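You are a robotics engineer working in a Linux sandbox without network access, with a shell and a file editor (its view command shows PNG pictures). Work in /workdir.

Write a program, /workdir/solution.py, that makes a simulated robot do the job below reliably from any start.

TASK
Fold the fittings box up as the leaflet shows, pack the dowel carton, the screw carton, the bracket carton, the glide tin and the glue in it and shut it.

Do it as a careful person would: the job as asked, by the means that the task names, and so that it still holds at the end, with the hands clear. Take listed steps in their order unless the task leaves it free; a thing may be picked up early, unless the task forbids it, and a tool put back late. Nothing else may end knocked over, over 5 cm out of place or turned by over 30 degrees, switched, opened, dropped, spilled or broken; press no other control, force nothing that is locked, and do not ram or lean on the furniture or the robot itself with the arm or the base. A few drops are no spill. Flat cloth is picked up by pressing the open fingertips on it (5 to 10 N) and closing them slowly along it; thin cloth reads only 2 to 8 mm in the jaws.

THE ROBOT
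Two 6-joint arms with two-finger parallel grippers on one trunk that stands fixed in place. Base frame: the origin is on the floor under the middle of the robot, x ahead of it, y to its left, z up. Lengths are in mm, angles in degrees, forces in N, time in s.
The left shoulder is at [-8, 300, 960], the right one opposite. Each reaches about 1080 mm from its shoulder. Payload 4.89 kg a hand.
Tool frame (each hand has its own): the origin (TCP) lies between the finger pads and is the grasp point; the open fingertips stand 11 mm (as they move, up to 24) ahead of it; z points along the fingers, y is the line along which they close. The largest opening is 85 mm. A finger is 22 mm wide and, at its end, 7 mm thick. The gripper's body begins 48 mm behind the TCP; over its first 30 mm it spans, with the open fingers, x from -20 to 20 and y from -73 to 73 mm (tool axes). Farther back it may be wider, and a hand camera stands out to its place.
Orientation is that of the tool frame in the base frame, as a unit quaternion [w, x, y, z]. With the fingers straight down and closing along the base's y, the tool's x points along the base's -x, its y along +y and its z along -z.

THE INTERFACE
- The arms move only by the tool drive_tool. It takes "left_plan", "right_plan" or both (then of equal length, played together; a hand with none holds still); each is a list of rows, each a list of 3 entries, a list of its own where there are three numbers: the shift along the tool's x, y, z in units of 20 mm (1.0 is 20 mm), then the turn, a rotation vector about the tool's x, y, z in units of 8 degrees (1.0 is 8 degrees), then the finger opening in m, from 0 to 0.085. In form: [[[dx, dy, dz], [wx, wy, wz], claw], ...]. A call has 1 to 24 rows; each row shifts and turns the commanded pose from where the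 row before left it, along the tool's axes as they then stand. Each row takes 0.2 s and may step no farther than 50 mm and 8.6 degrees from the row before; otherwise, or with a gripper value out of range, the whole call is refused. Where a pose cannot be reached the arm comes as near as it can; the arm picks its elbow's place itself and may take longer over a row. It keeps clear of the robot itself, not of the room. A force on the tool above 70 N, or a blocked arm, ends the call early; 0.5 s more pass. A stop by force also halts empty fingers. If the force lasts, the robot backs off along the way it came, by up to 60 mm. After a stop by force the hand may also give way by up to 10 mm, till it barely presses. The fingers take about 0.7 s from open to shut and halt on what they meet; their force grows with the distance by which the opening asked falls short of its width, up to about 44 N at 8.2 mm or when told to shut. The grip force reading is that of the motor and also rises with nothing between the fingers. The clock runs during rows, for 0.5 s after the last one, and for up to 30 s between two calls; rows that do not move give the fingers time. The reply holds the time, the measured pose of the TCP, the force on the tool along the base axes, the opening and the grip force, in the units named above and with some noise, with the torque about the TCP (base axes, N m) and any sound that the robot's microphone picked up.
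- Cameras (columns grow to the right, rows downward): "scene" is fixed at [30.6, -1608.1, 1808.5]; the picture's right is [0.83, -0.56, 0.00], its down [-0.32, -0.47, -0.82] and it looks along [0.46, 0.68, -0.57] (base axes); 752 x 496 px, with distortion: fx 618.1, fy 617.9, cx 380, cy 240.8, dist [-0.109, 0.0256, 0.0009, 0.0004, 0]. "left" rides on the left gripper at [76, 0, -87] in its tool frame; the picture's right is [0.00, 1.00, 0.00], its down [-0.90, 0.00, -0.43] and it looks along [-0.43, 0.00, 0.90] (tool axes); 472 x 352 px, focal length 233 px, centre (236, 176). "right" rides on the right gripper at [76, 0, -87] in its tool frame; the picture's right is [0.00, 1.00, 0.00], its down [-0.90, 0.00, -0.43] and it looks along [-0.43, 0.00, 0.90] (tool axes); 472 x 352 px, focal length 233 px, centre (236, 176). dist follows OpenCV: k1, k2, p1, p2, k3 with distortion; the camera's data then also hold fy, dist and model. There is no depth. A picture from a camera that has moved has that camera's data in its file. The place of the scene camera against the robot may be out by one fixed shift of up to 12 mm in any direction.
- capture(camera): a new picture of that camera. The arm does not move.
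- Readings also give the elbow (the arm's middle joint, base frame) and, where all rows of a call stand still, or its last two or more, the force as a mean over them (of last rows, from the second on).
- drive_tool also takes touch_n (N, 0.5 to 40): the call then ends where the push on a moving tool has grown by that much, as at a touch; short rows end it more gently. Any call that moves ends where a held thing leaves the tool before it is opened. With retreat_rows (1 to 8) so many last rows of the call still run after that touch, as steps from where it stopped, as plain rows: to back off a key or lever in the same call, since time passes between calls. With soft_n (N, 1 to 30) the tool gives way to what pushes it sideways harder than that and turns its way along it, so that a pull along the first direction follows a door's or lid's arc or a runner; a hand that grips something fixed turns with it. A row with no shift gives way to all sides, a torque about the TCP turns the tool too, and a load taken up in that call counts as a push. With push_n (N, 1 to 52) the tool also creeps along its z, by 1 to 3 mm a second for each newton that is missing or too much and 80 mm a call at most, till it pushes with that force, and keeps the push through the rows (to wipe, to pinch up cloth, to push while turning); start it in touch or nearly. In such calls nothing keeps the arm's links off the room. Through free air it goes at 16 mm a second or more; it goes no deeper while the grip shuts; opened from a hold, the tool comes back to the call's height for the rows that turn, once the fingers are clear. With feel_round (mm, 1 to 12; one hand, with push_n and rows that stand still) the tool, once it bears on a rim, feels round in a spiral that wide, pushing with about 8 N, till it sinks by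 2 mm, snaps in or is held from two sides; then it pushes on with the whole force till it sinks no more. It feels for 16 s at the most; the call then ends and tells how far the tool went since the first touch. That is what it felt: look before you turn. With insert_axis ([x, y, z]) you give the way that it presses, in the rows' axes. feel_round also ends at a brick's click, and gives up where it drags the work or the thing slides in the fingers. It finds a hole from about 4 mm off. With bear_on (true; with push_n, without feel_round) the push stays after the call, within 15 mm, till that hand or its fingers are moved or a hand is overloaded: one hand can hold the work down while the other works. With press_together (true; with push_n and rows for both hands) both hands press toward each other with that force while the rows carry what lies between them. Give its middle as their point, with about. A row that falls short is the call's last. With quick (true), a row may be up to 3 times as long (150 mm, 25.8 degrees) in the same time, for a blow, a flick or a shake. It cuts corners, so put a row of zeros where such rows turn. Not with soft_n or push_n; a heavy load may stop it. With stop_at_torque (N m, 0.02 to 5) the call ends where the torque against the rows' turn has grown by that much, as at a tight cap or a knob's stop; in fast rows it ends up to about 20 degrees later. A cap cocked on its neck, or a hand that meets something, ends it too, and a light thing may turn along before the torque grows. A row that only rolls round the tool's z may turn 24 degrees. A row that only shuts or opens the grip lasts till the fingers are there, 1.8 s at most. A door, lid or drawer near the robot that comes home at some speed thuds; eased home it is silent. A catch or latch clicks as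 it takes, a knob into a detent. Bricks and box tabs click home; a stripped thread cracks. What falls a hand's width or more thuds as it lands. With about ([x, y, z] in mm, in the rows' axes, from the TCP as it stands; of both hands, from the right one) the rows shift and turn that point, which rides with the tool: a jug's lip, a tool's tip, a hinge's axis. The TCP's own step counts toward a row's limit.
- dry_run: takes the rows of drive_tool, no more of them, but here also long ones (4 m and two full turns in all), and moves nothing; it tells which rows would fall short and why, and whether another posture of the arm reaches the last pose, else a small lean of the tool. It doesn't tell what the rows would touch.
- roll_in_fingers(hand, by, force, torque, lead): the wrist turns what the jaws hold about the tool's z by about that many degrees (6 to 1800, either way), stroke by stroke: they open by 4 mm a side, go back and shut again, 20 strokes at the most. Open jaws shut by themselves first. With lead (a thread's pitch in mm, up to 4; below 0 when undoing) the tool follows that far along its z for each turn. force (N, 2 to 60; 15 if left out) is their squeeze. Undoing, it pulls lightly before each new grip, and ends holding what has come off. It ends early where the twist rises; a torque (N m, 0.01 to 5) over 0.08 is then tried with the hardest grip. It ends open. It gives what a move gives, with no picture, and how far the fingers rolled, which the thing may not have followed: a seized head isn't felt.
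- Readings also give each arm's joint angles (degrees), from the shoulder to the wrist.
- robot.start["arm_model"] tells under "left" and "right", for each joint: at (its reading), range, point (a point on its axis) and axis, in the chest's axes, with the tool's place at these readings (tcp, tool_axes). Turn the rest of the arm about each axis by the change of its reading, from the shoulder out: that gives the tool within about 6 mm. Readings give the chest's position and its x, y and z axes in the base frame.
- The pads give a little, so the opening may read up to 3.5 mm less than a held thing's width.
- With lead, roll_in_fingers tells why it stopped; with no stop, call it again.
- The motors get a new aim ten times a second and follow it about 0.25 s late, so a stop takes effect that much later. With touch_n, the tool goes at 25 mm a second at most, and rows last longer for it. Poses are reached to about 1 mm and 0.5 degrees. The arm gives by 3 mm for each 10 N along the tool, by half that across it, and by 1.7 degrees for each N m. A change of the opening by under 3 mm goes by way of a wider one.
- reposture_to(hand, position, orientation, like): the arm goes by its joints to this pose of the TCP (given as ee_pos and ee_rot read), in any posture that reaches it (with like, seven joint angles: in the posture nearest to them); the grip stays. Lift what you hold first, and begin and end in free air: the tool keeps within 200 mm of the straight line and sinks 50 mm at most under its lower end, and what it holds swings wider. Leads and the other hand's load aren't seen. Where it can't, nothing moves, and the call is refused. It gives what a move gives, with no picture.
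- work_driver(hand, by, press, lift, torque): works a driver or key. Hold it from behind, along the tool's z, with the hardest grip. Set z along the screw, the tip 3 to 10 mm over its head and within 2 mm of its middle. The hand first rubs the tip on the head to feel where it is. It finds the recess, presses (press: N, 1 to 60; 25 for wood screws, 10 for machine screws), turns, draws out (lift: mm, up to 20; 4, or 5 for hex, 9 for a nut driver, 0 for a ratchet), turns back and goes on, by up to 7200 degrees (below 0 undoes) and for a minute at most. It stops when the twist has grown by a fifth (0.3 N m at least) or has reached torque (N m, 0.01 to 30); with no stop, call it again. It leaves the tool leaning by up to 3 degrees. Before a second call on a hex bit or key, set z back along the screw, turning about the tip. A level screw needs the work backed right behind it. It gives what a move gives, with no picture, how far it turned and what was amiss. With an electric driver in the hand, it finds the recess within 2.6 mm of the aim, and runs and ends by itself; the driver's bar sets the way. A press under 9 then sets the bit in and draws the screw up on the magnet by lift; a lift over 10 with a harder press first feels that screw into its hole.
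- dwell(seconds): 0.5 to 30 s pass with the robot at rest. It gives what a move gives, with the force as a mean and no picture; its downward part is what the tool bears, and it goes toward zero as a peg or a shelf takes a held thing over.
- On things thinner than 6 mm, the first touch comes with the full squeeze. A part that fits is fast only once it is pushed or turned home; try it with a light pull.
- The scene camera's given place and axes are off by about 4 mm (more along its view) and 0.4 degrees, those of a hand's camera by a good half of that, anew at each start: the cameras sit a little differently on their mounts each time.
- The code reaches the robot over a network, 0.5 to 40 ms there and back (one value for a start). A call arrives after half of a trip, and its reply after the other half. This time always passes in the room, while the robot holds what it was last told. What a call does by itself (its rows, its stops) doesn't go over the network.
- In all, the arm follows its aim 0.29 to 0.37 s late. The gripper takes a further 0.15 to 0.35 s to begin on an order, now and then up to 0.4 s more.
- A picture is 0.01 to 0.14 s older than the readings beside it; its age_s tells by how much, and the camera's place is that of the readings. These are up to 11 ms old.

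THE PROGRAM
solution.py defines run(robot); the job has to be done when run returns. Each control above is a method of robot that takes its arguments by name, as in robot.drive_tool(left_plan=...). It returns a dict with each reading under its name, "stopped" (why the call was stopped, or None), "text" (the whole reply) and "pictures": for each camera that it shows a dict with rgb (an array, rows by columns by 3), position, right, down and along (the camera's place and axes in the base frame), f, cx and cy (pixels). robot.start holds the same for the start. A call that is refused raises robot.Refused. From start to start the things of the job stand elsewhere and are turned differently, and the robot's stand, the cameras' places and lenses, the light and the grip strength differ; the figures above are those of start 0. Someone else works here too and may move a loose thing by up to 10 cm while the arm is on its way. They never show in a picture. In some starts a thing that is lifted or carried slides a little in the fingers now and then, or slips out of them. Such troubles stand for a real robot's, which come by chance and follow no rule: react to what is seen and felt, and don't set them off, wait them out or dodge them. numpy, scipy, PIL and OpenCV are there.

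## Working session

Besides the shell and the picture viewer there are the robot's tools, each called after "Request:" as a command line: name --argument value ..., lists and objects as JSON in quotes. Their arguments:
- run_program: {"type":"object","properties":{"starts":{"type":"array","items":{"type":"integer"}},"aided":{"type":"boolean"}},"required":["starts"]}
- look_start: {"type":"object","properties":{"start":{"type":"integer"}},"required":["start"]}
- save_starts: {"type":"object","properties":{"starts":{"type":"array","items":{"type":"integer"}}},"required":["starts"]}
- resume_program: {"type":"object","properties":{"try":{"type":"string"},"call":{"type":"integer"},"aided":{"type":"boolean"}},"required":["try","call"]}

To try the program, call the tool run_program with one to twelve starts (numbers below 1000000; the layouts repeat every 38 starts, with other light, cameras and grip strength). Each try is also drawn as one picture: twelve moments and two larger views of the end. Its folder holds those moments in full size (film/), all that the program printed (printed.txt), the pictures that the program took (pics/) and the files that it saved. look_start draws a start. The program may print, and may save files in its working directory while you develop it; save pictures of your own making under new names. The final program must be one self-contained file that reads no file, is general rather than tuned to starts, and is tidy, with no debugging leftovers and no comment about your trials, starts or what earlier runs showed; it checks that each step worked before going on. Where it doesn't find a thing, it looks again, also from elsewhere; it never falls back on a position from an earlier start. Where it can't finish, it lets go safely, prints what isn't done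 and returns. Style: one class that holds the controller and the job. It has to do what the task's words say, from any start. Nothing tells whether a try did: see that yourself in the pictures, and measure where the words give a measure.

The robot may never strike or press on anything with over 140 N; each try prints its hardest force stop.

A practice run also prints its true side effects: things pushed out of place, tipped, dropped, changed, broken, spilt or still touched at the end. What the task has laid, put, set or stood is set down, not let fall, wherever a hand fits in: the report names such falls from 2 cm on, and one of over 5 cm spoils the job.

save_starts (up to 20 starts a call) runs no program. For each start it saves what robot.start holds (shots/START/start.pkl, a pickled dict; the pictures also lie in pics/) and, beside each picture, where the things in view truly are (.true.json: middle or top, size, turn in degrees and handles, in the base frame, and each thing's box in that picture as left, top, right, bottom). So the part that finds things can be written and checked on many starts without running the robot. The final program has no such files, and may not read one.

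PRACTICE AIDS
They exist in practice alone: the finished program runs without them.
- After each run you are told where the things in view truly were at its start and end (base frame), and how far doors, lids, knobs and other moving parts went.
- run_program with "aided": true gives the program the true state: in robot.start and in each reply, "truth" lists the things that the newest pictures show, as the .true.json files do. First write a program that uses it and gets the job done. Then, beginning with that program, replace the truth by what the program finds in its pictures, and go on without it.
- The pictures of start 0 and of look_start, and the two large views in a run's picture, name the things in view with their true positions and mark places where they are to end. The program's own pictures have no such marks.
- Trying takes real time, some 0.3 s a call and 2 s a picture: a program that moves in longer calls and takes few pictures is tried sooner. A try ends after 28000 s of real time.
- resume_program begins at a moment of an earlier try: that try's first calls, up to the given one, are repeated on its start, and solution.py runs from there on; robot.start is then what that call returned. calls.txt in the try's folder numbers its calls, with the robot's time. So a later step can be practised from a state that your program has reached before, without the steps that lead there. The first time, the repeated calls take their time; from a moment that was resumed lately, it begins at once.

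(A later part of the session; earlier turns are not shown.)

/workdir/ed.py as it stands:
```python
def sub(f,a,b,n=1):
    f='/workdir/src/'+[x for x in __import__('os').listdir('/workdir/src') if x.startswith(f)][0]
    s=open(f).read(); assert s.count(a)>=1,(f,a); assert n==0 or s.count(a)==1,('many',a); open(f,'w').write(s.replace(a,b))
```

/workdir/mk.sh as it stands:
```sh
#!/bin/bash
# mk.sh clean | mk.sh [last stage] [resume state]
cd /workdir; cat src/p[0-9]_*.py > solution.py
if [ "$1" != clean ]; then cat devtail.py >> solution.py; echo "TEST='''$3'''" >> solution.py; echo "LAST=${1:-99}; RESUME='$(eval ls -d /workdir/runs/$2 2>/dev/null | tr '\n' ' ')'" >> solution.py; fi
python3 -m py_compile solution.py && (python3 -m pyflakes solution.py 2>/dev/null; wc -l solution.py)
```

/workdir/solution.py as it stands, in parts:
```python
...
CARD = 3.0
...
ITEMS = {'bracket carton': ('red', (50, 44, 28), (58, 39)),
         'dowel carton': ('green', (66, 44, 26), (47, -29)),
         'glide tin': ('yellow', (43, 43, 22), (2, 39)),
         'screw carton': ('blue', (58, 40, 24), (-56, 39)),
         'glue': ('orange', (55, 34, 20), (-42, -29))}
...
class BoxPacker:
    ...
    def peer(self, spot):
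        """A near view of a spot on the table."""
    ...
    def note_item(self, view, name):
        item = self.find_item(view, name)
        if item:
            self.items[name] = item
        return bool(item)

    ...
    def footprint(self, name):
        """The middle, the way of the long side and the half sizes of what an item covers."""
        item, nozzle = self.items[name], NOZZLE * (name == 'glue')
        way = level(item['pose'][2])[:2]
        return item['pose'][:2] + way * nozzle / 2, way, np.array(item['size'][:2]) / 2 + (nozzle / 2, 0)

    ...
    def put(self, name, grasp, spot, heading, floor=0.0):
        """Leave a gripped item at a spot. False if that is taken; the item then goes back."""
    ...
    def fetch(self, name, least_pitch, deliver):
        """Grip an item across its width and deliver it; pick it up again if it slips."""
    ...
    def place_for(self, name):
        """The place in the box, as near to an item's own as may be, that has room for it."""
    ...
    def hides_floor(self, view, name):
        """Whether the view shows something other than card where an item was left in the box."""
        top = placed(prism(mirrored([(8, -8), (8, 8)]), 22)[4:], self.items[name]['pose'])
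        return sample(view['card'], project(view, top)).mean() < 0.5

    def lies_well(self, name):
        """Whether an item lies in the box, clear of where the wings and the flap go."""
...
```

```bash
cd /workdir; cat src/p5_fold.py
```

```text
    # ---------------------------------------------------------------- folding

    def meet_edge(self, hand, outward, force):
        """Press the fingers on an edge. Gives where they met it and how much farther they aim."""
        inward = -self.box_axes() @ outward
        met = self.shift(hand, 14 * inward, touch_n=6)
        point, extra = self.fingertip(hand), 0.0
        for _ in range(4):
            push = -self.force(hand) @ inward
            if not met or push > force - 3:
                break
            step = min(3.5, (force - push) / 3.6)
            self.shift(hand, step * inward)
            extra += step
        return point, extra

    def raise_panel(self, name, first, second, depth, axes, bend, dwell):
        """Lift a flat panel by its edge, get beneath it and bend it past where it is to stay.

        First and second are two points on its crease, one for each of the two strokes.
        """
        hand, half = 'right', 11
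        axis = PANELS[name][2]
        out, first, second = np.array([-axis[1], axis[0], 0.0]), np.r_[first, 0.0], np.r_[second, 0.0]
        low = 7.5 * abs(axes[2, 1]) + half * abs(axes[2, 0])
        beside = out * (depth + half + 6)
        self.travel(hand, self.at(first + beside + 40 * UP, axes), 125)
        for spare in (0, 1.5, 0.7):
            self.skim(hand, self.at(first + beside + (5 + low) * UP, axes), spare)
            point, extra = self.meet_edge(hand, out, 13)
            radius, floor = (point - first) @ out - half - extra, point[2]
            if self.angles.get(name, 0) > 20:
                break
            self.trace(hand, [first + out * (half + radius * cos(a)) + UP * (floor + radius * sin(a))
                              for a in range(4, 33, 4)], axes, step=6)
            lifted = self.force(hand) @ self.box_axes() @ out > 4
            self.trace(hand, [first + beside + 14 * UP], axes, step=15)
            if lifted:
                break
        self.trace(hand, [second + beside + (floor + 2) * UP], axes, step=15)
        point, extra = self.meet_edge(hand, out, 9)
        second += out * np.clip((point - second) @ out - half - depth * cos(7), -2.5, 2.5)
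        sweep = []
        for a in np.r_[14:bend:8, bend]:
            if a <= 90:
                reach = depth * cos(a) + 1.5 * sin(a) - extra * (1 - a / 90)
                height = max(point[2], min(point[2] + depth * (sin(a) - sin(7)),
                                           floor + depth * sin(a) - 5 - 4 * a / 90))
            else:
                reach = (depth - 9) * cos(a) + 1.5 * sin(a)
                height = floor + 1.5 + (depth - 9) * sin(a) - 1.5 * cos(a)
            sweep.append(second + out * (reach + half) + UP * height)
        self.trace(hand, sweep + sweep[-1:] * 2, axes, step=9)
        if bend > 140:
            tip = self.fingertip(hand)
            wanted = CARD - (half - (tip - second) @ out) * sin(bend) / cos(bend)
            self.shift(hand, UP * np.clip(wanted - tip[2], -9, 2))
        self.wait(dwell)
        bent = np.linalg.norm(self.reading.get(hand + '_mean force', self.force(hand))) > 1.1
        self.trace(hand, sweep[:4:-1][2::2] + [second + out * (depth + 5) + 100 * UP], axes, step=15)
        if not bent:
            raise Trouble('the panel got away from the fingers')

    def outward_lean(self, hand, x, y):
        """Upright tool axes, in box axes, or leaning outward if the point is far off."""
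        out = placed((x, y, 0), self.box)[:2] - ARM_FOOT[hand]
        return lean(unit(np.r_[out, 0]) @ self.box_axes(),
                    np.clip((np.linalg.norm(out) - 885) / 4.2, 0, 24), EX)

    def bend_ear(self, hand, name, axes, side, start, bend, dwell=0, rise=0):
        """Swing an ear inward with the side of the shut fingers; a rise lifts it over the floor."""
        s, end = name[1], EY if name[0] == 'back ear' else -EY
        up_side, inward = np.array([s * cos(side), 0, sin(side)]), np.array([-s * sin(side), 0, cos(side)])
        root, sweep = np.array([101.5 * s, 0, 1.5]) + 88.2 * end + 26 * up_side, []
        for a in np.r_[start:bend:12, bend]:
            along = end * cos(a) + inward * sin(a)
            behind = unit((end * sin(a) - inward * cos(a)) * (1, 1, 0))
            point = root + 38 * along + behind * (1.5 + np.abs(behind @ axes[:, :2]) @ (11, 7.5))
            sweep.append(np.r_[point[:2], 11 + 11 * np.hypot(*axes[:2, 2]) + rise * max(0, sin(a))])
        self.travel(hand, self.at(np.r_[sweep[0][:2], 62], axes), 105)
        if self.trace(hand, sweep[:1], axes, touch_n=5) and self.fingertip(hand)[2] > sweep[0][2] + 8:
            raise Trouble('the fingers came down on the ear instead of beside it')
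        self.trace(hand, sweep + sweep[-1:] * (2 + 5 * dwell), axes, step=10)
        back = sweep[::-1][1:7]
        self.trace(hand, back + [np.r_[back[-1][:2], 85]], axes, step=15)

    def fold_panels(self, what, rests, holder, hold, work, look):
        """Fold panels while the other hand holds the box, till each is seen to stay up."""
        least = {name: min(0, 2 * self.angles.setdefault(name, 0)) for name in rests}
        for tries_left in (3, 2, 1, 0):
            todo = [name for name in rests if self.angles[name] < rests[name] - 22]
            if not todo:
                self.angles.update(rests)
                return
            if not tries_left:
                raise Trouble(f'the {what} would not stay up')
            self.make_way(*(('right', 330) if holder == 'left' else ('left', -340)))
            self.hold_down(holder, *hold)
            for name in todo:
                try:
                    work(name)
                    self.angles[name] = rests[name]
                except Trouble:
                    self.withdraw(other_hand(holder))
            self.lift_off(holder)
            in_doubt = [name for name in todo if self.angles[name] != rests[name]]
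            views = look(shapes=[{}] + [{name: rests[name]} for name in in_doubt])
            self.angles.update({name: self.measure_angle(views, name, least[name]) for name in todo})

    def make_way(self, hand, y):
        """Wait above the table beyond an end of the box."""
        self.travel(hand, (placed((20, y, 170), self.box), FINGERS_DOWN, 0))

    def look_at_tray(self, y=0, **options):
        self.make_way('left', y - 350)
        return self.inspect(0, y, 300, **options)

    def state_among(self, states):
        """The name of the shape that the box was last seen in."""
        return min(states, key=lambda state: sum(abs(angle - self.angles.get(name, 0))
                                                 for name, angle in states[state].items()))

    def fold_sides(self):
        def work(name):
            x = 101.5 * name[1]
            self.raise_panel(name, (x, -20), (x, 25), 50, self.outward_lean('right', 1.7 * x, 0),
                             157.5 - name[1], 8)

        self.angles.update({(ear, s): -20 for ear in ('front ear', 'back ear') for s in (1, -1)})
        self.fold_panels('sides', {('side', -1): 90, ('side', 1): 90}, 'left', (0, -55, 12, 45), work,
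                         self.look_at_tray)

    def fold_back_ears(self):
        self.fold_panels('back ears', {('back ear', 1): 74, ('back ear', -1): 74}, 'left', (0, -55, 12, 25),
                         lambda name: self.bend_ear('right', name, lean(EY, 0, EX), 88, -50, 150, rise=5),
                         self.look_at_tray)

    def fold_front_ears(self):
        def work(name):
            self.bend_ear('left', name, self.outward_lean('left', 140 * name[1], -110), 88, -50, 158, 1)

        self.angles.update({('side', s): 86 for s in (1, -1)})
        self.fold_panels('front ears', {('front ear', -1): 84, ('front ear', 1): 84}, 'right',
                         (0, 35, 22, 25), work, self.look_at_tray)

    def at_hem(self, y, z, slant=0, opening=0):
        """The left hand's target with the tip of its outer finger at a point before the box."""
        return self.at((0, y + opening / 2 * cos(slant), z + opening / 2 * sin(slant)),
                       lean(EY, slant, EX), opening)

    def raise_front_wall(self):
        """Lift the inner wall's edge, grip it and swing the front wall up. False if not gripped."""
        hand, hem = 'left', self.at_hem

        def swung(angle, opening=0):
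            bent, held = 65 + 0.36 * angle, 38 - angle / 16
            point = (0, -91.5 - 50 * cos(angle) - held * cos(bent),
                     1.5 + 47.5 * sin(angle) + held * sin(bent))
            return self.at(point, lean(EY, 90 - bent, EX), opening)

        self.travel(hand, hem(-204, 40, 7, 60), 110)
        for _ in range(3):
            self.skim(hand, hem(-204, 5, 7, 60))
            self.shift(hand, 14 * self.box_axes()[:, 1], touch_n=7)
            _, edge, floor = self.fingertip(hand) - (0, 30 * cos(7), 30 * sin(7))
            radius = -149 - edge
            self.shift(hand, 4 * self.box_axes()[:, 1])
            self.move(hand, [hem(-145 - radius * cos(a), floor + radius * sin(a), 7, 60)
                             for a in range(0, 57, 4)], step=5)
            lifted = self.force(hand) @ self.box_axes()[:, 1] < -4
            self.move(hand, [hem(-204, 28, 7, 60), hem(-204, 3 if lifted else 8, 7, 60)], step=10)
            if lifted:
                break
        self.move(hand, [hem(-145 - 51 * cos(a) - 1.5 * sin(a), max(3, 51 * sin(a) - 14), 7, 60)
                         for a in range(16, 66, 6)], step=6)
        self.move(hand, [hem(-163, 35, 15, 40), hem(-162, 35, 25, 20)] + [swung(0)] * 4)
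        if not 1.2 < self.width(hand) < 6:
            self.move(hand, [swung(0, 40)] * 3 + [hem(-215, 45, 7, 60)])
            return False
        self.move(hand, [swung(angle) for angle in range(0, 92, 7)])
        self.move(hand, [swung(91, 30)] * 3 + [self.at((0, -125, z), lean(EY, 0, EX), 30) for z in (90, 115)])
        return True

    def crease_wall_top(self, steep):
        """Push the front wall upright and press on the wall top, too narrow to be creased otherwise."""
        hand, hem = 'left', self.at_hem
        way = ([(-140, 64, 30), (-100, 66, 20), (-85, 66, 5), (-81, 62), (-83, 55)] if steep
               else [(-150, 44, 30), (-101, 53, 30), (-95, 57, 15), (-86, 57)])
        self.travel(hand, hem(-195, 60, 30), 135)
        for _ in range(2):
            self.move(hand, [hem(*point) for point in way], step=8, turn=4)
            self.move(hand, [hem(way[-1][0] - 1, 35)] * 16, step=4)
            flat = self.fingertip(hand)[2] < 53
            self.move(hand, [hem(-90, 64), hem(-150, 85, 15), hem(-195, 60, 30)])
            if flat:
                return

    def straddle_front_wall(self):
        """Push the front wall upright with one finger while the other one gets over the inner wall."""
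        self.move('left', [self.at_hem(*point) for point in (
            (-190, 42, 35, 38), (-150, 40, 35, 38), (-98, 42, 35, 38), (-97, 43, 18, 38))], step=8, turn=4)
        self.move('left', [self.at_hem(-96, 44, 0, 38)], step=8, turn=4)

    def squeeze_front_wall(self):
        """Push the inner wall down and squeeze it till its tabs click into the floor."""
        def squeeze(*points):
            for y, z, opening in points:
                self.move(hand, [self.at_hem(y, z, 0, opening)] * 3, step=8)
                if self.force(hand)[2] > 30 or self.width(hand) > max(opening, 20) + 9:
                    raise Trouble('the inner wall is blocked')

        hand = 'left'
        squeeze((-96, 38, 38), (-95, 30, 38), (-94, 22, 34), (-94, 12, 34))
        for _ in range(3):
            squeeze((-94, 4.5, 30), (-94, 4.5, 25), (-93, 5, 17), (-91, 6.5, 9), (-88, 8, 0))
            if self.width(hand) > 11.5:
                squeeze((-88, 12, 0))
            if self.width(hand) < 11.5:
                break
        if self.clicks < 2 and self.width(hand) < 11.5:
            squeeze((-95, 10, 14), (-95, 26, 14), (-90.5, 26, 5))
            if self.clicks < 2:
                self.move(hand, [self.at_hem(-90.5, 9, 0, 5)] * 6, step=4)
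        self.grip(hand, 30)
        self.move(hand, [self.at_hem(-103, z, 0, 30) for z in (30, 100)])

    def fold_front(self):
        """The front wall is locked when both tabs were heard and it is seen to stay shut."""
        for tries_left in range(4, -1, -1):
            state = self.state_among(FRONT_STATES)
            if state != 'locked':
                self.clicks = 0
            self.hold_down('right', 0, 35, 22, 40)
            try:
                if state != 'flat' or self.raise_front_wall():
                    self.crease_wall_top(steep=state in ('flat', 'raised'))
                    self.straddle_front_wall()
                    self.squeeze_front_wall()
            except Trouble:
                self.withdraw('left')
            self.lift_off('right')
            self.look_at_tray(shapes=FRONT_STATES.values())
            if self.state_among(FRONT_STATES) == 'locked' and (self.clicks >= 2 or not tries_left):
                self.angles.update({(part, s): 89.5 for part in ('side', 'front ear') for s in (1, -1)})
                return
        raise Trouble('the front wall would not lock')

    def slide_tray(self, pose):
        """Take the box by its front wall, or by a side if that is too far off, and slide it."""
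        point, axes, thickness = np.array([0, -88, 22]), lean(EY, 0, EX), 9
        if spare_reach('left', placed(point + 70 * UP, self.box), -UP) < 5:
            point, axes, thickness = np.array([101.5, 10, 36]), lean(-EY, 15, EY), 3
        self.rest('right', 300)
        self.travel('left', self.at(point + 40 * UP, axes, 30), 125)
        self.move('left', [self.at(point, axes, 30)], touch_n=8)
        self.grip('left', 0)
        if abs(self.width('left') - thickness) < 2.5:
            self.note_box(pose)
            self.move('left', [self.at(point, axes)], step=10, turn=5)
        self.grip('left', 30)
        self.lift_off('left')

    def place_tray(self, pose, look):
        """Slide the box to a pose, unless it is seen to be there."""
        for tries_left in (3, 2, 1, 0):
            if np.linalg.norm((self.box - pose)[:2]) < 15 and abs(wrap(self.box[2] - pose[2])) < 5:
                return
            if not tries_left:
                raise Trouble('the box could not be slid to where it is needed')
            self.slide_tray(pose)
            look()

    def crease_lid(self):
        """Bend the flap well past upright and the wings less far, so that they stay springy."""
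        def look(shapes):
            return self.look_at_tray(140, shapes=shapes) + self.inspect(-170, 200, 260)

        def work(name):
            if name == 'flap':
                self.raise_panel(name, (-20, 314.5), (20, 314.5), 42, lean(EY, 0, EY), 165.5, 8)
            else:
                x = 97.2 * name[1]
                self.raise_panel(name, (x, 240), (x, 270), 42, lean(EY, 0, EX), 113, 0.5)

        self.place_tray((self.work_pose()[0], -70, 180), lambda: self.look_at_tray(140))
        self.fold_panels('flap and wings', {'flap': 99, ('wing', -1): 57, ('wing', 1): 57}, 'left',
                         (0, 200, 22, 45), work, look)

    def raise_back_wall(self):
        """Take the lid by a wing, crease it and the back wall, and leave both leaning back."""
        def swung(wall, lid, opening=0, out=0, up=0):
            pull = max(0, wall - 55) / 10
            return self.at(on_lid((97.2 + out, 235 + pull, 15 + up), wall, lid),
                           lean(EY, wall + lid - 48, -EY), opening)

        self.travel('right', swung(0, 0, 50, 8, 70), 140)
        self.move('right', [swung(0, 0, 50, 8), swung(0, 0, 30)] + [swung(0, 0)] * 4)
        if not 1.2 < self.width('right') < 6:
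            raise Trouble('the wing is not between the fingers')
        self.move('right', [swung(0, lid) for lid in range(0, 61, 5)]
                  + [swung(wall, 60 - 0.62 * wall) for wall in range(3, 94, 6)])
        self.wait(4)
        self.move('right', [swung(wall, 40 - 0.4 * wall) for wall in (80, 70, 60, 50, 45)])
        self.move('right', [swung(45, 22, 44, 8)] * 3 + [swung(45, 22, 44, 8, 60)])
        self.trace('right', [(60, 150, 300)], lean(EY, 0, -EY), 44)

    def fold_back(self):
        for _ in range(3):
            self.hold_down('left', -38, -30, 24, 30, 30)
            for s in (1, -1):
                if self.angles['back ear', s] < 80:
                    self.bend_ear('right', ('back ear', s), lean(-EY, 12, EX), 89, 50, 160, 2)
                    self.angles['back ear', s] = 88
            try:
                self.raise_back_wall()
            except Trouble:
                self.withdraw('right')
            self.lift_off('left')
            self.make_way('left', -340)
            views = self.inspect(0, 40, 320, 0, 6, ({'back wall': 0, 'lid': 0}, LID_STATES['open']))
            if self.angles['back wall'] and self.measure_angle(views, 'back wall') > 23:
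                return
        raise Trouble('the back wall could not be raised')

    def turn_tray(self):
        """Turn the box so that its lid is toward the robot and out of the items' way."""
        def look():
            self.rest('left', 260)
            self.look_into_box(slack=6)

        farther = np.clip(self.edge - 620, 0, 20)
        self.place_tray((725 + farther, -70 + 1.5 * farther, 90), look)

    # ---------------------------------------------------------------- shutting

    def behind_lid(self, wall, lid, x, up=135, gap=0):
        """The right hand's target with one finger behind the lid and one round a wing at x."""
        slope = max(140, wall + lid)
        along, inner = np.array([0, cos(slope), sin(slope)]), np.array([0, -sin(slope), cos(slope)])
        pointing, opening = inner * cos(20) + EX * sin(20), 85
        finger = on_lid((x + opening * cos(20), 141.5 + up, gap), wall, lid)
        return self.at(finger + (inner * sin(20) - EX * cos(20)) * opening / 2,
                       frame(pointing, np.cross(pointing, -along)), opening)

    def beside_wing(self, wall, lid, x, up=135):
        """The left hand's target with its shut fingers against the other wing at x."""
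        slope = max(135, wall + lid)
        along, inner = np.array([0, cos(slope), sin(slope)]), np.array([0, -sin(slope), cos(slope)])
        pointing = inner * cos(25) - EX * sin(25)
        return self.at(on_lid((x + 7.5 * cos(25), 137.5 + up, 30), wall, lid),
                       frame(pointing, np.cross(pointing, -along)))

    def tuck_wings(self):
        """Raise the lid, pinch its wings in and lead them down between the sides."""
        def both(stroke, limit=130, **options):
            return self.drive({'left': [left(*point) for point in stroke],
                               'right': [right(a, b, -min(x, limit), up) for a, b, x, up in stroke]},
                              **options)

        right, left = self.behind_lid, self.beside_wing
        wall, lid = self.angles['back wall'], self.angles['lid']
        behind = right(wall - 5, lid - 7, -130, 155, -22)
        approach = [(placed(point, self.box), *behind[1:]) for point in ((-220, 150, 230), (-200, 255, 215))]
        raising = [right(a, max(23, lid), -130, np.interp(a, (45, 80), (155, 130)))
                   for a in np.linspace(wall, 80, 8)]
        pinch = [(86, max(26, lid), x, 126) for x in (160, 135, 125, 115, 105, 93.5, 93.5)]
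        lower = [(87, angle, 93.5, np.interp(angle, (28, 45), (126, 136)))
                 for angle in np.linspace(pinch[0][1] + 4, 70, 9)]
        self.travel('right', approach[0], 230)
        self.move('right', [approach[1], behind])
        self.travel('left', left(88, 25, 190))
        self.move('right', raising, step=20)
        both(pinch)
        if both(lower, touch_n=20):
            both(pinch[::-1], step=15)
            self.move('right', raising[::-1] + [behind] + approach[::-1], step=20)
        else:
            both([(87, 70, x, 136) for x in (110, 130)], 110)
            self.move('right', [right(87, 70, -110, gap=-gap) for gap in (5, 10, 20, 40)])
        self.shift('left', self.box_axes() @ (80, 0, 45))
        self.rest('left', 200)

    def press_lid(self):
        """Press the lid home with one finger. True if it went down level with the walls."""
        axes = lean(-EY, 10, EY)
        self.travel('right', self.at((0, -21, 125), axes), 190)
        blocked = self.trace('right', [(0, y, z) for y, z in (
            (-23, 104), (-25, 98), (-28, 88), (-32, 70), (-35, 58), (-36, 50))], axes, touch_n=12)
        down = self.fingertip('right')[2] < 55 and self.force('right')[2] > 0.8
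        if down and not blocked:
            self.wait(5)
        self.shift('right', 90 * UP)
        return down

    def lid_is_tucked(self):
        """Whether the lid hides the items and no wing stands out."""
        views = self.look_into_box(slack=6, shapes=LID_STATES.values())
        inside = self.in_tray(backproject(views[-1], views[-1]['pixels'], 25))
        hidden = sum(views[-1][colour][inside].sum() for colour in ('green', 'yellow')) < 150
        self.angles.update(LID_STATES['tucked' if hidden else 'open'])
        return self.locate(views, 6) and hidden and all(
            self.measure_angle(views, ('wing', s), 40) > 69 for s in (1, -1))

    def shut(self):
        for tries_left in (3, 2, 1, 0):
            if self.lid_is_tucked():
                break
            if not tries_left:
                raise Trouble('the wings would not go into the box')
            self.turn_tray()
            self.angles.update(LID_STATES['open'])
            self.tuck_wings()
        for _ in range(3):
            down = self.press_lid()
            self.angles.update({'back wall': 90, 'lid': 90 if down else 70})
            views = self.inspect(-130, 60, 160, 90)
            if down and self.measure_angle(views, 'lid', 60) > 83:
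                return
        raise Trouble('the lid would not stay shut')

    def stand_clear(self):
        """End with both hands well above the table and the camera on the box."""
        self.rest('left')
        self.look_into_box()

    # ---------------------------------------------------------------- the job

    def let_go(self):
        """Set down what is held, open the fingers and take both hands away."""
        for hand in ('right', 'left', 'right'):
            try:
                self.aim[hand] = self.pose(hand)
                if hand == 'right' and self.holding is not None:
                    self.holding = None
                    self.shift(hand, UP * (TABLE + 15 - self.aim[hand][0][2]), touch_n=3)
                if self.width(hand) > 1:
                    self.grip(hand, min(85, self.width(hand) + 14))
                self.rest(hand, 280)
            except (Trouble, self.robot.Refused) as trouble:
                print(f'The {hand} hand could not be taken away: {trouble}.')

    def steps(self):
        return [('find the box and the fittings', self.survey),
                ('put the fittings aside', self.clear_table),
                ('bring the blank before both hands', self.bring_blank),
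                ('measure the blank', self.calibrate),
                ('raise the sides', self.fold_sides),
                ('turn the back ears in', self.fold_back_ears),
                ('turn the front ears in', self.fold_front_ears),
                ('raise and lock the front wall', self.fold_front),
                ('crease the flap and the wings', self.crease_lid),
                ('raise the back wall', self.fold_back),
                ('turn the box', self.turn_tray),
                ('pack the fittings', self.pack),
                ('shut the box', self.shut),
                ('take the hands away', self.stand_clear)]

    def run(self):
        """Take the steps in order. After a mishap, let go, look at the box and take the step again."""
        steps, mishaps = self.steps(), 0
        while steps and mishaps < 4:
            try:
                if mishaps and self.angles:
                    self.inspect(0, 0, 320, 180 - self.box[2])
                while steps:
                    steps[0][1]()
                    steps.pop(0)
            except Exception as trouble:
                print(f'Could not {steps[0][0]}: {trouble}.')
                mishaps += 1
                self.let_go()
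        print('Not done: ' + '; '.join(label for label, _ in steps) + '.' if steps
              else 'The box is folded, packed and shut.')


def run(robot):
    BoxPacker(robot).run()
```

```bash
cd /workdir; cat src/p3_plan.py; cat tw.py; cat devtail.py
```

```text
    # ---------------------------------------------------------------- making room

    def work_pose(self):
        """Where both arms reach all of the blank."""
        return np.array([np.clip(self.edge + 150, 740, 758), -165.0, 180.0])

    def off_work_pose(self, poses):
        error = poses - self.work_pose()
        error[..., 2] = wrap(error[..., 2])
        return np.linalg.norm(np.maximum(np.abs(error) - (8, 10, 1.5), 0) * (2, 1, 6), axis=-1)

    def plan_pushes(self, obstacles):
        """Up to three pushes (push, length) that bring the blank nearest to the work pose."""
        gap = self.leaflet_gap
        for spot in obstacles:
            gap = np.minimum(gap, np.linalg.norm(MAP_CELLS[..., :2] - spot[:2], axis=-1) - 42)
        margin = min(12, self.read_map(gap, flat_points(self.box, BLANK_RIM)).min() - 4)
        lengths = np.r_[0:60:10, 60:120:20, 120:361:30]
        beam, best = [(0.0, self.box, [])], (5 * self.off_work_pose(self.box), [])
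        for _ in range(3):
            poses, spent = np.array([b[1] for b in beam]), np.array([b[0] for b in beam])
            options = []
            for push in edge_pushes():
                point, inward, opening, centre, rate = push
                after = pushed(poses[:, None], centre, rate * lengths)
                fingers = flat_points(after, point - inward * (20 + np.array([-0.5j, 0.5j]) * (opening + 8)))
                out = fingers.mean(-2) - ARM_FOOT['right']
                reach = np.linalg.norm(out, axis=-1)
                along = np.abs(cos(bearing(out.T).T - after[..., 2] - np.angle(inward, deg=True)))
                good = ((self.read_map(gap, flat_points(after, BLANK_RIM)).min(-1) >= margin)
                        & (self.read_map(gap, fingers).min(-1) > 22) & (reach < 900 + 95 * along ** 1.3)
                        & (reach > 450) & (np.abs(rate * lengths) < 0.9)
                        & (lengths < 2.5 * opening * (1 + (opening > 80)))
                        & (flat_points(after, BLANK_MIDDLE)[..., 0, 0] > self.edge + 65))
                good = np.logical_and.accumulate(good, axis=1) & (lengths > 0)
                cost = (spent[:, None] + 145 - opening + 0.15 * lengths + 10 * abs(rate * BLANK_SPREAD)
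                        + 30 * (fingers[:, :1, :, 0].min(-1) < self.edge + 10))
                off = self.off_work_pose(after)
                options += [(cost[i, j] + 0.5 * off[i, j], cost[i, j], off[i, j], after[i, j],
                             beam[i][2] + [(push, lengths[j])]) for i, j in np.argwhere(good)]
            for _, cost, off, _, plan in options:
                if cost + 5 * off < best[0]:
                    best = cost + 5 * off, plan
            cells = {}
            for _, cost, _, pose, plan in sorted(options, key=lambda option: option[0]):
                cells.setdefault(tuple((pose / (12, 25, 3)).round()), (cost, pose, plan))
            beam = list(cells.values())[:300]
            if not beam:
                break
        return best[1]

    def parking_spots(self):
        """Five spots at the right end of the table, clear of the blank's way, farthest first."""
        swept, pose = np.zeros(MAP_SHAPE, np.uint8), self.box
        paint(swept, (flat_points(pose, BLANK_RIM) - MAP_CORNER)[:, ::-1] / CELL)
        for (point, inward, _, centre, rate), length in self.plan_pushes([]):
            shape = np.r_[BLANK_RIM, point - inward * (38 + np.array([-55j, 55j]))]
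            for part in np.linspace(0, length, 8):
                outline = flat_points(pushed(pose, centre, rate * part), shape)
                paint(swept, (outline - MAP_CORNER)[:, ::-1] / CELL)
            pose = pushed(pose, centre, rate * length)
        cells = MAP_CELLS[..., :2]
        reach = np.linalg.norm(cells - ARM_FOOT['right'], axis=-1)
        room = np.minimum(distance_from(swept > 0), self.leaflet_gap - 15)
        cost = (np.maximum(reach - 880, 0) + 3 * np.maximum(75 - room, 0)
                + 3 * np.maximum(60 - self.table_gap, 0) + 0.1 * reach - 0.2 * np.minimum(room, 110))
        free = (room > 45) & (self.table_gap > 42) & (reach < 985) & (cells[..., 1] < -640)
        for spacing in (90, 84, 78):
            spots, left = [], free.copy()
            while left.any() and len(spots) < len(ITEMS):
                spots.append(cells[left][cost[left].argmin()])
                left &= np.linalg.norm(cells - spots[-1], axis=-1) >= spacing
            if len(spots) == len(ITEMS):
                return sorted(spots, key=lambda spot: spot[1])
        raise Trouble('there is no room to put the fittings aside')

    def push_blank(self, push, length):
        """Slide the blank along an arc with two fingertips against its edge."""
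        point, inward, opening, centre, rate = push
        poses = pushed(self.box, centre, rate * np.linspace(0, length, int(length / 12) + 2))
        spots, behind = (flat_points(poses, point - inward * back)[:, 0] for back in (0, 9))
        headings = poses[:, 2] + np.angle(inward, deg=True)
        out = bearing(spots[0] - ARM_FOOT['right'])
        headings += out + wrap(headings[0] - out, 180) - headings[0]
        pushing = np.sign(level(headings[0])[:2] @ (spots[0] - behind[0]))

        def target(spot, heading, height):
            axes = pitched(heading, pitch)
            corner = np.r_[spot, TABLE + height] - pushing * level(heading) * 11 * cos(pitch)
            return corner + UP * 11 * sin(pitch) - axes[:, 2] * tip_length(opening), axes, opening

        for pitch in range(0, 33, 4):
            way = [target(spot, heading, 0.5) for spot, heading in zip(spots, headings)]
            start = target(behind[0], headings[0], 5)
            if min(spare_reach('right', p, axes[:, 2]) for p, axes, _ in [start] + way) > 4:
                break
        self.travel('right', (start[0] + 35 * UP, *start[1:]))
        self.skim('right', start)
        height = self.pose('right')[0][2]
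        for first in range(0, len(way), 5):
            position, axes = self.aim['right']
            self.aim['right'] = np.r_[position[:2], self.pose('right')[0][2]], axes
            stretch = [(np.r_[position[:2], height], axes) for position, axes, _ in way[first:first + 5]]
            if self.move('right', stretch, touch_n=9):
                break
            self.box = poses[min(first + 4, len(way) - 1)]
        self.shift('right', -pushing * level(bearing(-self.aim['right'][1][:, 0])) * 4 + 3 * UP)
        self.shift('right', 60 * UP)

    def bring_blank(self):
        for _ in range(14):
            self.inspect(0, 80, 320)
            if self.off_work_pose(self.box) < 15:
                return
            plan = self.plan_pushes([item['pose'] for item in self.items.values()])
            if not plan:
                break
            try:
                self.push_blank(*plan[0])
            except Trouble:
                self.shift('right', 60 * UP)
        raise Trouble('the blank could not be brought within reach of both hands')
import pickle,sys,cv2,glob,numpy as np
from solution import *
np.set_printoptions(precision=1,suppress=True)
for f in sys.argv[1:]:
    P=pickle.load(open(f'runs/{f}/pics.pkl','rb')); out=[];hid=[]
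    b=BoxPacker.__new__(BoxPacker)
    for p in P[3:]:
        b.table_colour=p['tc']; b.mount_error=p['err']; b.angles=p['angles']; b.box=p['box']; b.edge,b.table_gap,b.leaflet_gap=p['maps']
        if 'lid_is_tucked' in p['who'] and not hid:
            v=b.read_picture(p['pic'],p['claw'])
            for n in ITEMS:
                t=p['truth'][n]; b.items={n:{'pose':np.r_[t['centre'][:2],0]}}
                top = placed(prism(mirrored([(8, -8), (8, 8)]), 22)[4:], b.items[n]['pose']); hid.append(round(float(sample(v['card'], project(v, top)).mean()),1))
        if ('peer' in p['who'] or 'pick' in p['who']):
            v=b.read_picture(p['pic'],p['claw'])
            for n in ITEMS:
                t=p['truth'].get(n)
                if t and np.linalg.norm(project(v,np.array(t['centre']))-(236,165))<50:
                    r=b.find_item(v,n)
                    out.append(f"{np.linalg.norm(r['pose'][:2]+level(r['pose'][2])[:2]*12.5*(n=='glue')-t['centre'][:2]):.0f}{'R'*(r['size']!=ITEMS[n][1])}" if r else '-'+n[:3]+str(p['n']))
    print(f,hid,*out)


# ======== development harness (not part of the final program) ========
import pickle, sys, traceback, os, glob
np.set_printoptions(precision=1, suppress=True, linewidth=250)
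SH={'right side':'Rs','left side':'Ls','right front ear':'Rfe','left front ear':'Lfe','right back ear':'Rbe','left back ear':'Lbe','front wall':'fw','wall top':'wt','inner wall':'iw','back wall':'bw','lid':'lid','lid flap':'flap','right lid wing':'Rw','left lid wing':'Lw'}
LOW={'drive','move','shift','grip','trace','travel','settle','wait','call','wrapped','<lambda>','<listcomp>','run','look','<genexpr>'}
class Spy:
    def __init__(s,robot):
        s.robot=robot; s.start=robot.start; s.Refused=robot.Refused; s.n=0; s.b=None; s.f=open('log.txt','w'); s.truth={}; s.pics=[]
    def say(s,*a): print(*a,file=s.f,flush=True)
    def __getattr__(s,name):
        def call(**kw):
            r=getattr(s.robot,name)(**kw); s.n+=1; b=s.b
            who=[f.name for f in traceback.extract_stack() if f.filename.endswith('solution.py') and f.name not in LOW][-2:]
            T={t['name']:t for t in r.get('truth',[])}; s.truth.update(T)
            if name=='capture':
                c=kw['camera']; s.pics.append(dict(n=s.n,who=who,camera=c,pic=r['pictures'][c],claw=b.claw.get(c),truth=T,box=b.box,maps=(b.edge,b.table_gap,b.leaflet_gap),angles=dict(b.angles),err=b.mount_error.copy(),tc=b.table_colour))
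                s.say(s.n,'LOOK',c,*who); return r
            old=b.reading; b.reading=r; x=''
            for h in HANDS:
                if h+'_plan' in kw or name=='dwell':
                    if b.box is None: x+=f" {h[0].upper()} tcp{b.pose(h)[0]}"
                    else: x+=f" {h[0].upper()}{b.fingertip(h)} F{b.force(h)@b.box_axes()} w{b.width(h):.1f}"
                elif b.box is not None and np.linalg.norm(b.force(h))>8: x+=f" ({h[0]}{(b.force(h)@b.box_axes()).round().astype(int)}z{b.fingertip(h)[2]:.1f})"
            b.reading=old
            if r['stopped'] and 'as much as was asked' not in r['stopped']: open('stops.txt','a').write(f"--- {s.n}\n{r['text']}\n")
            a=' '.join(f"{v}{T['fittings box '+k]['now']:.0f}" for k,v in SH.items() if 'fittings box '+k in T and abs(T['fittings box '+k]['now'])>1.5)
            t=T.get('fittings box'); st=(r['stopped'] or '')
            st='TOUCH' if 'as much as was asked' in st else st[:70]
            ex=[l.strip()[:150] for l in r['text'].split('\n') if 'heard' in l or 'out of reach' in l]
            s.say(s.n,f"{r['time']:.0f}s",'/'.join(who),x,'|',t and '%.0f %.0f %.0f'%(*t['centre'][:2],t['yaw']%360) or '',a,st,*ex)
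            return r
        return call
def run(robot):
    spy=Spy(robot); b=BoxPacker(spy); spy.b=b; first=0
    steps=b.steps()
    if robot.start['time']>1:
        def when(f):
            n=pickle.load(open(f,'rb'))['n']
            return abs(robot.start['time']-min([float(l.split()[1]) for l in open(os.path.dirname(f)+'/calls.txt') if l.split()[0]==str(n)]+[1e9]))
        f=min(RESUME.split(),key=when); print(f[14:])
        st=pickle.load(open(f,'rb')); first=st.pop('stage'); spy.n=st.pop('n'); b.__dict__.update(st)
        b.mount_error,b.table_colour=[x['right'] if isinstance(x,dict) else x for x in (b.mount_error,b.table_colour)]
        b.wait(.5); b.aim={h:b.pose(h) for h in HANDS}
    def hook(name,fmt):
        f=getattr(b,name)
        def wrapped(*a,**k):
            r=f(*a,**k); spy.say('   =',name,fmt(r,*a)); return r
        setattr(b,name,wrapped)
    def boxerr():
        t=spy.truth.get('fittings box')
        return f"{b.box}"+(f" err{np.r_[b.box[:2]-t['centre'][:2],wrap(b.box[2]-t['yaw'])]}" if t else '')
    def itemerr(r,v,n):
        if not r: return n+' none'
        t=spy.truth.get(n); m=r['pose'][:2]+level(r['pose'][2])[:2]*12.5*(n=='glue')
        return f"{n} {r['pose']} {r['size']} m{r['match']:.2f}"+(f" err{np.r_[m-t['centre'][:2],wrap(r['pose'][2]-t['yaw'],180)]}" if t else '')
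    hook('locate',lambda r,*a:f'{r} '+boxerr()); hook('fit_box',lambda r,*a:f'n={r[2]} '+' '.join(f'{k}:{v:.0f}' for k,v in r[1].items() if abs(v-a[2][k])>2.5))
    hook('measure_angle',lambda r,v,n,*a:f'{n} {r}'); hook('find_item',itemerr)
    hook('plan_pushes',lambda r,*a:[(np.round(p[0]),p[2],round(1/p[4]),L) for p,L in r]); hook('parking_spots',lambda r:np.array(r).tolist())
    hook('map_table',lambda r,*a:b.edge)
    def stage(i,label,f):
        def go():
            pickle.dump({**{k:v for k,v in b.__dict__.items() if k not in('robot','reading','aim') and not callable(v)},'stage':i,'n':spy.n},open(f'state{i}.pkl','wb'))
            spy.say('=====',i,label,'call',spy.n); print(f"[{i}:{spy.n}@{b.reading['time']:.0f}s]",end=' ')
            if i>LAST: raise SystemExit
            f()
            if i==3: spy.say('   mount',b.mount_error,boxerr())
        return label,go
    b.steps=lambda:[stage(i,*s) for i,s in enumerate(steps)][first:]
    try:
        if TEST: exec(TEST,{**globals(),'b':b,'spy':spy})
        else: b.run()
    except SystemExit: pass
    except Exception: traceback.print_exc(file=sys.stdout)
    finally: pickle.dump(spy.pics,open('pics.pkl','wb'))
```

```bash
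cd /workdir; python3 - <<'E'
from ed import sub
sub('p4','''            spot = self.place_for(name)
            if not self.put(name, grasp, spot, self.box[2], CARD):
                return False
            view = self.peer(spot)
            return (self.note_item(view, name) or self.hides_floor(view, name)) and self.lies_well(name)

        self.fetch(name, 0, deliver)
''','''            return self.put(name, grasp, self.place_for(name), self.box[2], CARD) and self.seen_in_box(name)

        self.fetch(name, 0, deliver)

    def seen_in_box(self, name):
        """Whether a near view shows an item in the box, where it was left."""
        view = self.peer(self.footprint(name)[0])
        return (self.note_item(view, name) or self.hides_floor(view, name)) and self.lies_well(name)
''')
sub('p4','''            self.items = {name: item for name, item in self.items.items() if self.hides_floor(view, name)}
            if len(self.items) == len(ITEMS):
''','''            for name in ITEMS:
                if not (self.hides_floor(view, name) or self.seen_in_box(name)):
                    del self.items[name]
            if len(self.items) == len(ITEMS):
''')
E
./mk.sh clean; awk 'length>112' solution.py | wc -l
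```

```text
1806 solution.py
0
```

Request:
run_program --starts '[100,101,102,103,104,105,106,107,108,109,110,111]'

```text
start 100: the program ran to its end; ended at 1108 s after 477 calls; force stops 0; side effects: none; picture: runs/069_start100/film.png
truly, at the start (base frame, mm): fittings box middle [810.0, -505.0, 741.0], turned 161.0 degrees; dowel carton middle [732.0, -168.0, 753.0], turned 15.0 degrees; fittings box inside top [810.0, -507.0, 743.0], turned 161.0 degrees; screw carton middle [887.0, -254.0, 752.0], turned 15.0 degrees; bracket carton middle [827.0, -26.0, 754.0], turned -44.0 degrees; glide tin middle [688.0, -81.0, 751.0], turned -85.0 degrees; glue middle [915.0, -174.0, 750.0], turned -24.0 degrees; fittings box right back ear middle [653.0, -574.0, 741.0], turned to 0.0 degrees (shut 90.0, open 0.0); fittings box right side middle [691.0, -464.0, 741.0], turned to 0.0 degrees (shut 90.0, open 0.0); fittings box right lid wing middle [624.0, -686.0, 741.0], turned to 0.0 degrees (shut 90.0, open 0.0); fittings box right front ear middle [729.0, -353.0, 741.0], turned to -0.0 degrees (shut 90.0, open 0.0)
truly, at the end (base frame, mm): fittings box middle [731.0, -71.0, 741.0], turned 94.0 degrees; dowel carton middle [758.0, -22.0, 756.0], turned 94.0 degrees; fittings box inside top [729.0, -71.0, 743.0], turned 94.0 degrees; screw carton middle [694.0, -129.0, 755.0], turned 94.0 degrees; bracket carton middle [688.0, -14.0, 757.0], turned 94.0 degrees; glide tin middle [691.0, -71.0, 754.0], turned -21.0 degrees; fittings box lid middle [727.0, -71.0, 788.0], turned to 91.8 degrees (shut 90.0, open 0.0); fittings box wall top middle [819.0, -65.0, 792.0], turned to 83.2 degrees (shut 90.0, open 0.0); fittings box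 left lid wing middle [735.0, -168.0, 768.0], turned to 87.9 degrees (shut 90.0, open 0.0); fittings box inner wall middle [816.0, -65.0, 768.0], turned to 95.9 degrees (shut 90.0, open 0.0); fittings box left side middle [738.0, -172.0, 767.0], turned to 89.7 degrees (shut 90.0, open 0.0); fittings box front wall middle [823.0, -65.0, 767.0], turned to 89.5 degrees (shut 90.0, open 0.0); fittings box back wall middle [640.0, -77.0, 767.0], turned to 90.5 degrees (shut 90.0, open 0.0); fittings box right front ear middle [815.0, 7.0, 767.0], turned to 89.6 degrees (shut 90.0, open 0.0); fittings box right side middle [725.0, 30.0, 767.0], turned to 89.9 degrees (shut 90.0, open 0.0)
truly, parts that move: fittings box right back ear turns from 90 (shut) to 0 (open) degrees: 0 at the start, -68.2 to 159.3 on the way, 89.9 at the end; fittings box right side turns from 90 (shut) to 0 (open) degrees: 0 at the start, 0 to 157.6 on the way, 89.9 at the end; fittings box right lid wing turns from 90 (shut) to 0 (open) degrees: 0 at the start, 0 to 110.3 on the way, 87.9 at the end; fittings box right front ear turns from 90 (shut) to 0 (open) degrees: -0 at the start, -68.2 to 156.8 on the way, 89.6 at the end; fittings box lid flap turns from 90 (shut) to 0 (open) degrees: 0 at the start, -0.1 to 164.8 on the way, 98.3 at the end; fittings box lid turns from 90 (shut) to 0 (open) degrees: 0 at the start, -0.3 to 91.8 on the way, 91.8 at the end; fittings box left lid wing turns from 90 (shut) to 0 (open) degrees: 0 at the start, 0 to 110.6 on the way, 87.9 at the end; fittings box back wall turns from 90 (shut) to 0 (open) degrees: -0 at the start, -0.2 to 90.5 on the way, 90.5 at the end
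The box is folded, packed and shut.

start 101: the program ran to its end; ended at 1059 s after 471 calls; force stops 0; side effects: none; picture: runs/069_start101/film.png
truly, at the start (base frame, mm): fittings box middle [851.0, -481.0, 741.0], turned 163.0 degrees; dowel carton middle [723.0, -254.0, 753.0], turned -68.0 degrees; fittings box inside top [851.0, -483.0, 743.0], turned 163.0 degrees; screw carton middle [897.0, -232.0, 752.0], turned -1.0 degrees; bracket carton middle [731.0, -34.0, 754.0], turned -27.0 degrees; glide tin middle [981.0, -203.0, 751.0], turned 63.0 degrees; glue middle [936.0, -102.0, 750.0], turned 66.0 degrees; fittings box right back ear middle [696.0, -556.0, 741.0], turned to 0.0 degrees (shut 90.0, open 0.0); fittings box right side middle [730.0, -444.0, 741.0], turned to 0.0 degrees (shut 90.0, open 0.0); fittings box right lid wing middle [672.0, -669.0, 741.0], turned to 0.0 degrees (shut 90.0, open 0.0); fittings box right front ear middle [764.0, -332.0, 741.0], turned to -0.0 degrees (shut 90.0, open 0.0)
truly, at the end (base frame, mm): fittings box middle [752.0, -48.0, 741.0], turned 95.0 degrees; dowel carton middle [779.0, 1.0, 756.0], turned 95.0 degrees; fittings box inside top [751.0, -48.0, 743.0], turned 95.0 degrees; screw carton middle [718.0, -108.0, 755.0], turned 95.0 degrees; bracket carton middle [708.0, 4.0, 757.0], turned 95.0 degrees; glue middle [785.0, -91.0, 753.0], turned 95.0 degrees; fittings box lid middle [748.0, -49.0, 788.0], turned to 91.8 degrees (shut 90.0, open 0.0); fittings box wall top middle [841.0, -41.0, 792.0], turned to 83.3 degrees (shut 90.0, open 0.0); fittings box left lid wing middle [759.0, -146.0, 768.0], turned to 87.9 degrees (shut 90.0, open 0.0); fittings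 box inner wall middle [837.0, -41.0, 768.0], turned to 95.8 degrees (shut 90.0, open 0.0); fittings box left side middle [761.0, -150.0, 767.0], turned to 89.6 degrees (shut 90.0, open 0.0); fittings box front wall middle [844.0, -40.0, 767.0], turned to 89.5 degrees (shut 90.0, open 0.0); fittings box back wall middle [661.0, -56.0, 767.0], turned to 90.5 degrees (shut 90.0, open 0.0); fittings box right side middle [744.0, 53.0, 767.0], turned to 89.9 degrees (shut 90.0, open 0.0)
truly, parts that move: fittings box right back ear turns from 90 (shut) to 0 (open) degrees: 0 at the start, -70.4 to 158 on the way, 89.9 at the end; fittings box right side turns from 90 (shut) to 0 (open) degrees: 0 at the start, -0.3 to 158.3 on the way, 89.9 at the end; fittings box right lid wing turns from 90 (shut) to 0 (open) degrees: 0 at the start, 0 to 111 on the way, 87.9 at the end; fittings box right front ear turns from 90 (shut) to 0 (open) degrees: -0 at the start, -70.4 to 162.3 on the way, 89.6 at the end; fittings box lid flap turns from 90 (shut) to 0 (open) degrees: 0 at the start, -0.1 to 165 on the way, 98.4 at the end; fittings box lid turns from 90 (shut) to 0 (open) degrees: 0 at the start, -0.3 to 91.8 on the way, 91.8 at the end; fittings box left lid wing turns from 90 (shut) to 0 (open) degrees: 0 at the start, 0 to 110.5 on the way, 87.9 at the end; fittings box back wall turns from 90 (shut) to 0 (open) degrees: -0 at the start, -0.2 to 90.5 on the way, 90.5 at the end
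The glide tin slipped; picking it up again.
The screw carton slipped; picking it up again.
The box is folded, packed and shut.

start 102: the program ran to its end; ended at 1185 s after 528 calls; force stops 0; side effects: none; picture: runs/069_start102/film.png
truly, at the start (base frame, mm): fittings box middle [790.0, -547.0, 741.0], turned 179.0 degrees; dowel carton middle [715.0, -188.0, 753.0], turned 64.0 degrees; fittings box inside top [790.0, -548.0, 743.0], turned 179.0 degrees; screw carton middle [871.0, -25.0, 752.0], turned -30.0 degrees; bracket carton middle [651.0, -311.0, 754.0], turned 123.0 degrees; glide tin middle [870.0, -257.0, 751.0], turned 142.0 degrees; glue middle [978.0, -243.0, 750.0], turned -176.0 degrees; fittings box right side middle [663.0, -543.0, 741.0], turned to 0.0 degrees (shut 90.0, open 0.0); fittings box right front ear middle [667.0, -426.0, 741.0], turned to -0.0 degrees (shut 90.0, open 0.0); fittings box right back ear middle [661.0, -659.0, 741.0], turned to 0.0 degrees (shut 90.0, open 0.0)
truly, at the end (base frame, mm): fittings box middle [736.0, -72.0, 741.0], turned 95.0 degrees; dowel carton middle [763.0, -23.0, 756.0], turned 95.0 degrees; fittings box inside top [734.0, -73.0, 743.0], turned 95.0 degrees; screw carton middle [701.0, -131.0, 755.0], turned 95.0 degrees; bracket carton middle [692.0, -19.0, 757.0], turned -85.0 degrees; glue middle [769.0, -114.0, 753.0], turned -85.0 degrees; fittings box lid middle [732.0, -73.0, 790.0], turned to 90.8 degrees (shut 90.0, open 0.0); fittings box wall top middle [824.0, -65.0, 792.0], turned to 82.4 degrees (shut 90.0, open 0.0); fittings box left lid wing middle [743.0, -170.0, 770.0], turned to 87.9 degrees (shut 90.0, open 0.0); fittings box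 inner wall middle [821.0, -65.0, 768.0], turned to 96.7 degrees (shut 90.0, open 0.0); fittings box left side middle [745.0, -174.0, 767.0], turned to 89.6 degrees (shut 90.0, open 0.0); fittings box front wall middle [828.0, -65.0, 767.0], turned to 89.5 degrees (shut 90.0, open 0.0); fittings box left front ear middle [830.0, -137.0, 767.0], turned to 89.6 degrees (shut 90.0, open 0.0); fittings box back wall middle [645.0, -80.0, 767.0], turned to 90.5 degrees (shut 90.0, open 0.0); fittings box right front ear middle [818.0, 7.0, 766.0], turned to 89.6 degrees (shut 90.0, open 0.0); fittings box right side middle [728.0, 29.0, 767.0], turned to 90.2 degrees (shut 90.0, open 0.0)
truly, parts that move: fittings box right side turns from 90 (shut) to 0 (open) degrees: 0 at the start, 0 to 157.8 on the way, 90.2 at the end; fittings box right front ear turns from 90 (shut) to 0 (open) degrees: -0 at the start, -68.7 to 160.1 on the way, 89.6 at the end; fittings box right back ear turns from 90 (shut) to 0 (open) degrees: 0 at the start, -68.7 to 158 on the way, 89.7 at the end; fittings box right lid wing turns from 90 (shut) to 0 (open) degrees: 0 at the start, 0 to 109.1 on the way, 88 at the end; fittings box lid flap turns from 90 (shut) to 0 (open) degrees: 0 at the start, -0.1 to 164.6 on the way, 98.1 at the end; fittings box lid turns from 90 (shut) to 0 (open) degrees: 0 at the start, -0.3 to 90.8 on the way, 90.8 at the end; fittings box back wall turns from 90 (shut) to 0 (open) degrees: -0 at the start, -0.2 to 90.5 on the way, 90.5 at the end; fittings box left lid wing turns from 90 (shut) to 0 (open) degrees: 0 at the start, 0 to 109.8 on the way, 87.9 at the end
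The dowel carton slipped; picking it up again.
The box is folded, packed and shut.

start 103: the program ran to its end; ended at 1080 s after 496 calls; force stops 0; side effects: none; picture: runs/069_start103/film.png
truly, at the start (base frame, mm): fittings box middle [817.0, -477.0, 741.0], turned -172.0 degrees; dowel carton middle [699.0, -26.0, 753.0], turned 65.0 degrees; fittings box inside top [817.0, -479.0, 743.0], turned -172.0 degrees; screw carton middle [1053.0, -190.0, 752.0], turned -174.0 degrees; bracket carton middle [911.0, -185.0, 754.0], turned -43.0 degrees; glide tin middle [797.0, -28.0, 751.0], turned -133.0 degrees; glue middle [787.0, -131.0, 750.0], turned 42.0 degrees; fittings box right front ear middle [675.0, -378.0, 741.0], turned to -0.0 degrees (shut 90.0, open 0.0); fittings box right side middle [691.0, -495.0, 741.0], turned to 0.0 degrees (shut 90.0, open 0.0); fittings box inner wall middle [793.0, -306.0, 741.0], turned to -0.0 degrees (shut 90.0, open 0.0); fittings box wall top middle [797.0, -333.0, 741.0], turned to -0.0 degrees (shut 90.0, open 0.0); fittings box front wall middle [801.0, -362.0, 741.0], turned to -0.0 degrees (shut 90.0, open 0.0); fittings box right back ear middle [708.0, -610.0, 741.0], turned to 0.0 degrees (shut 90.0, open 0.0)
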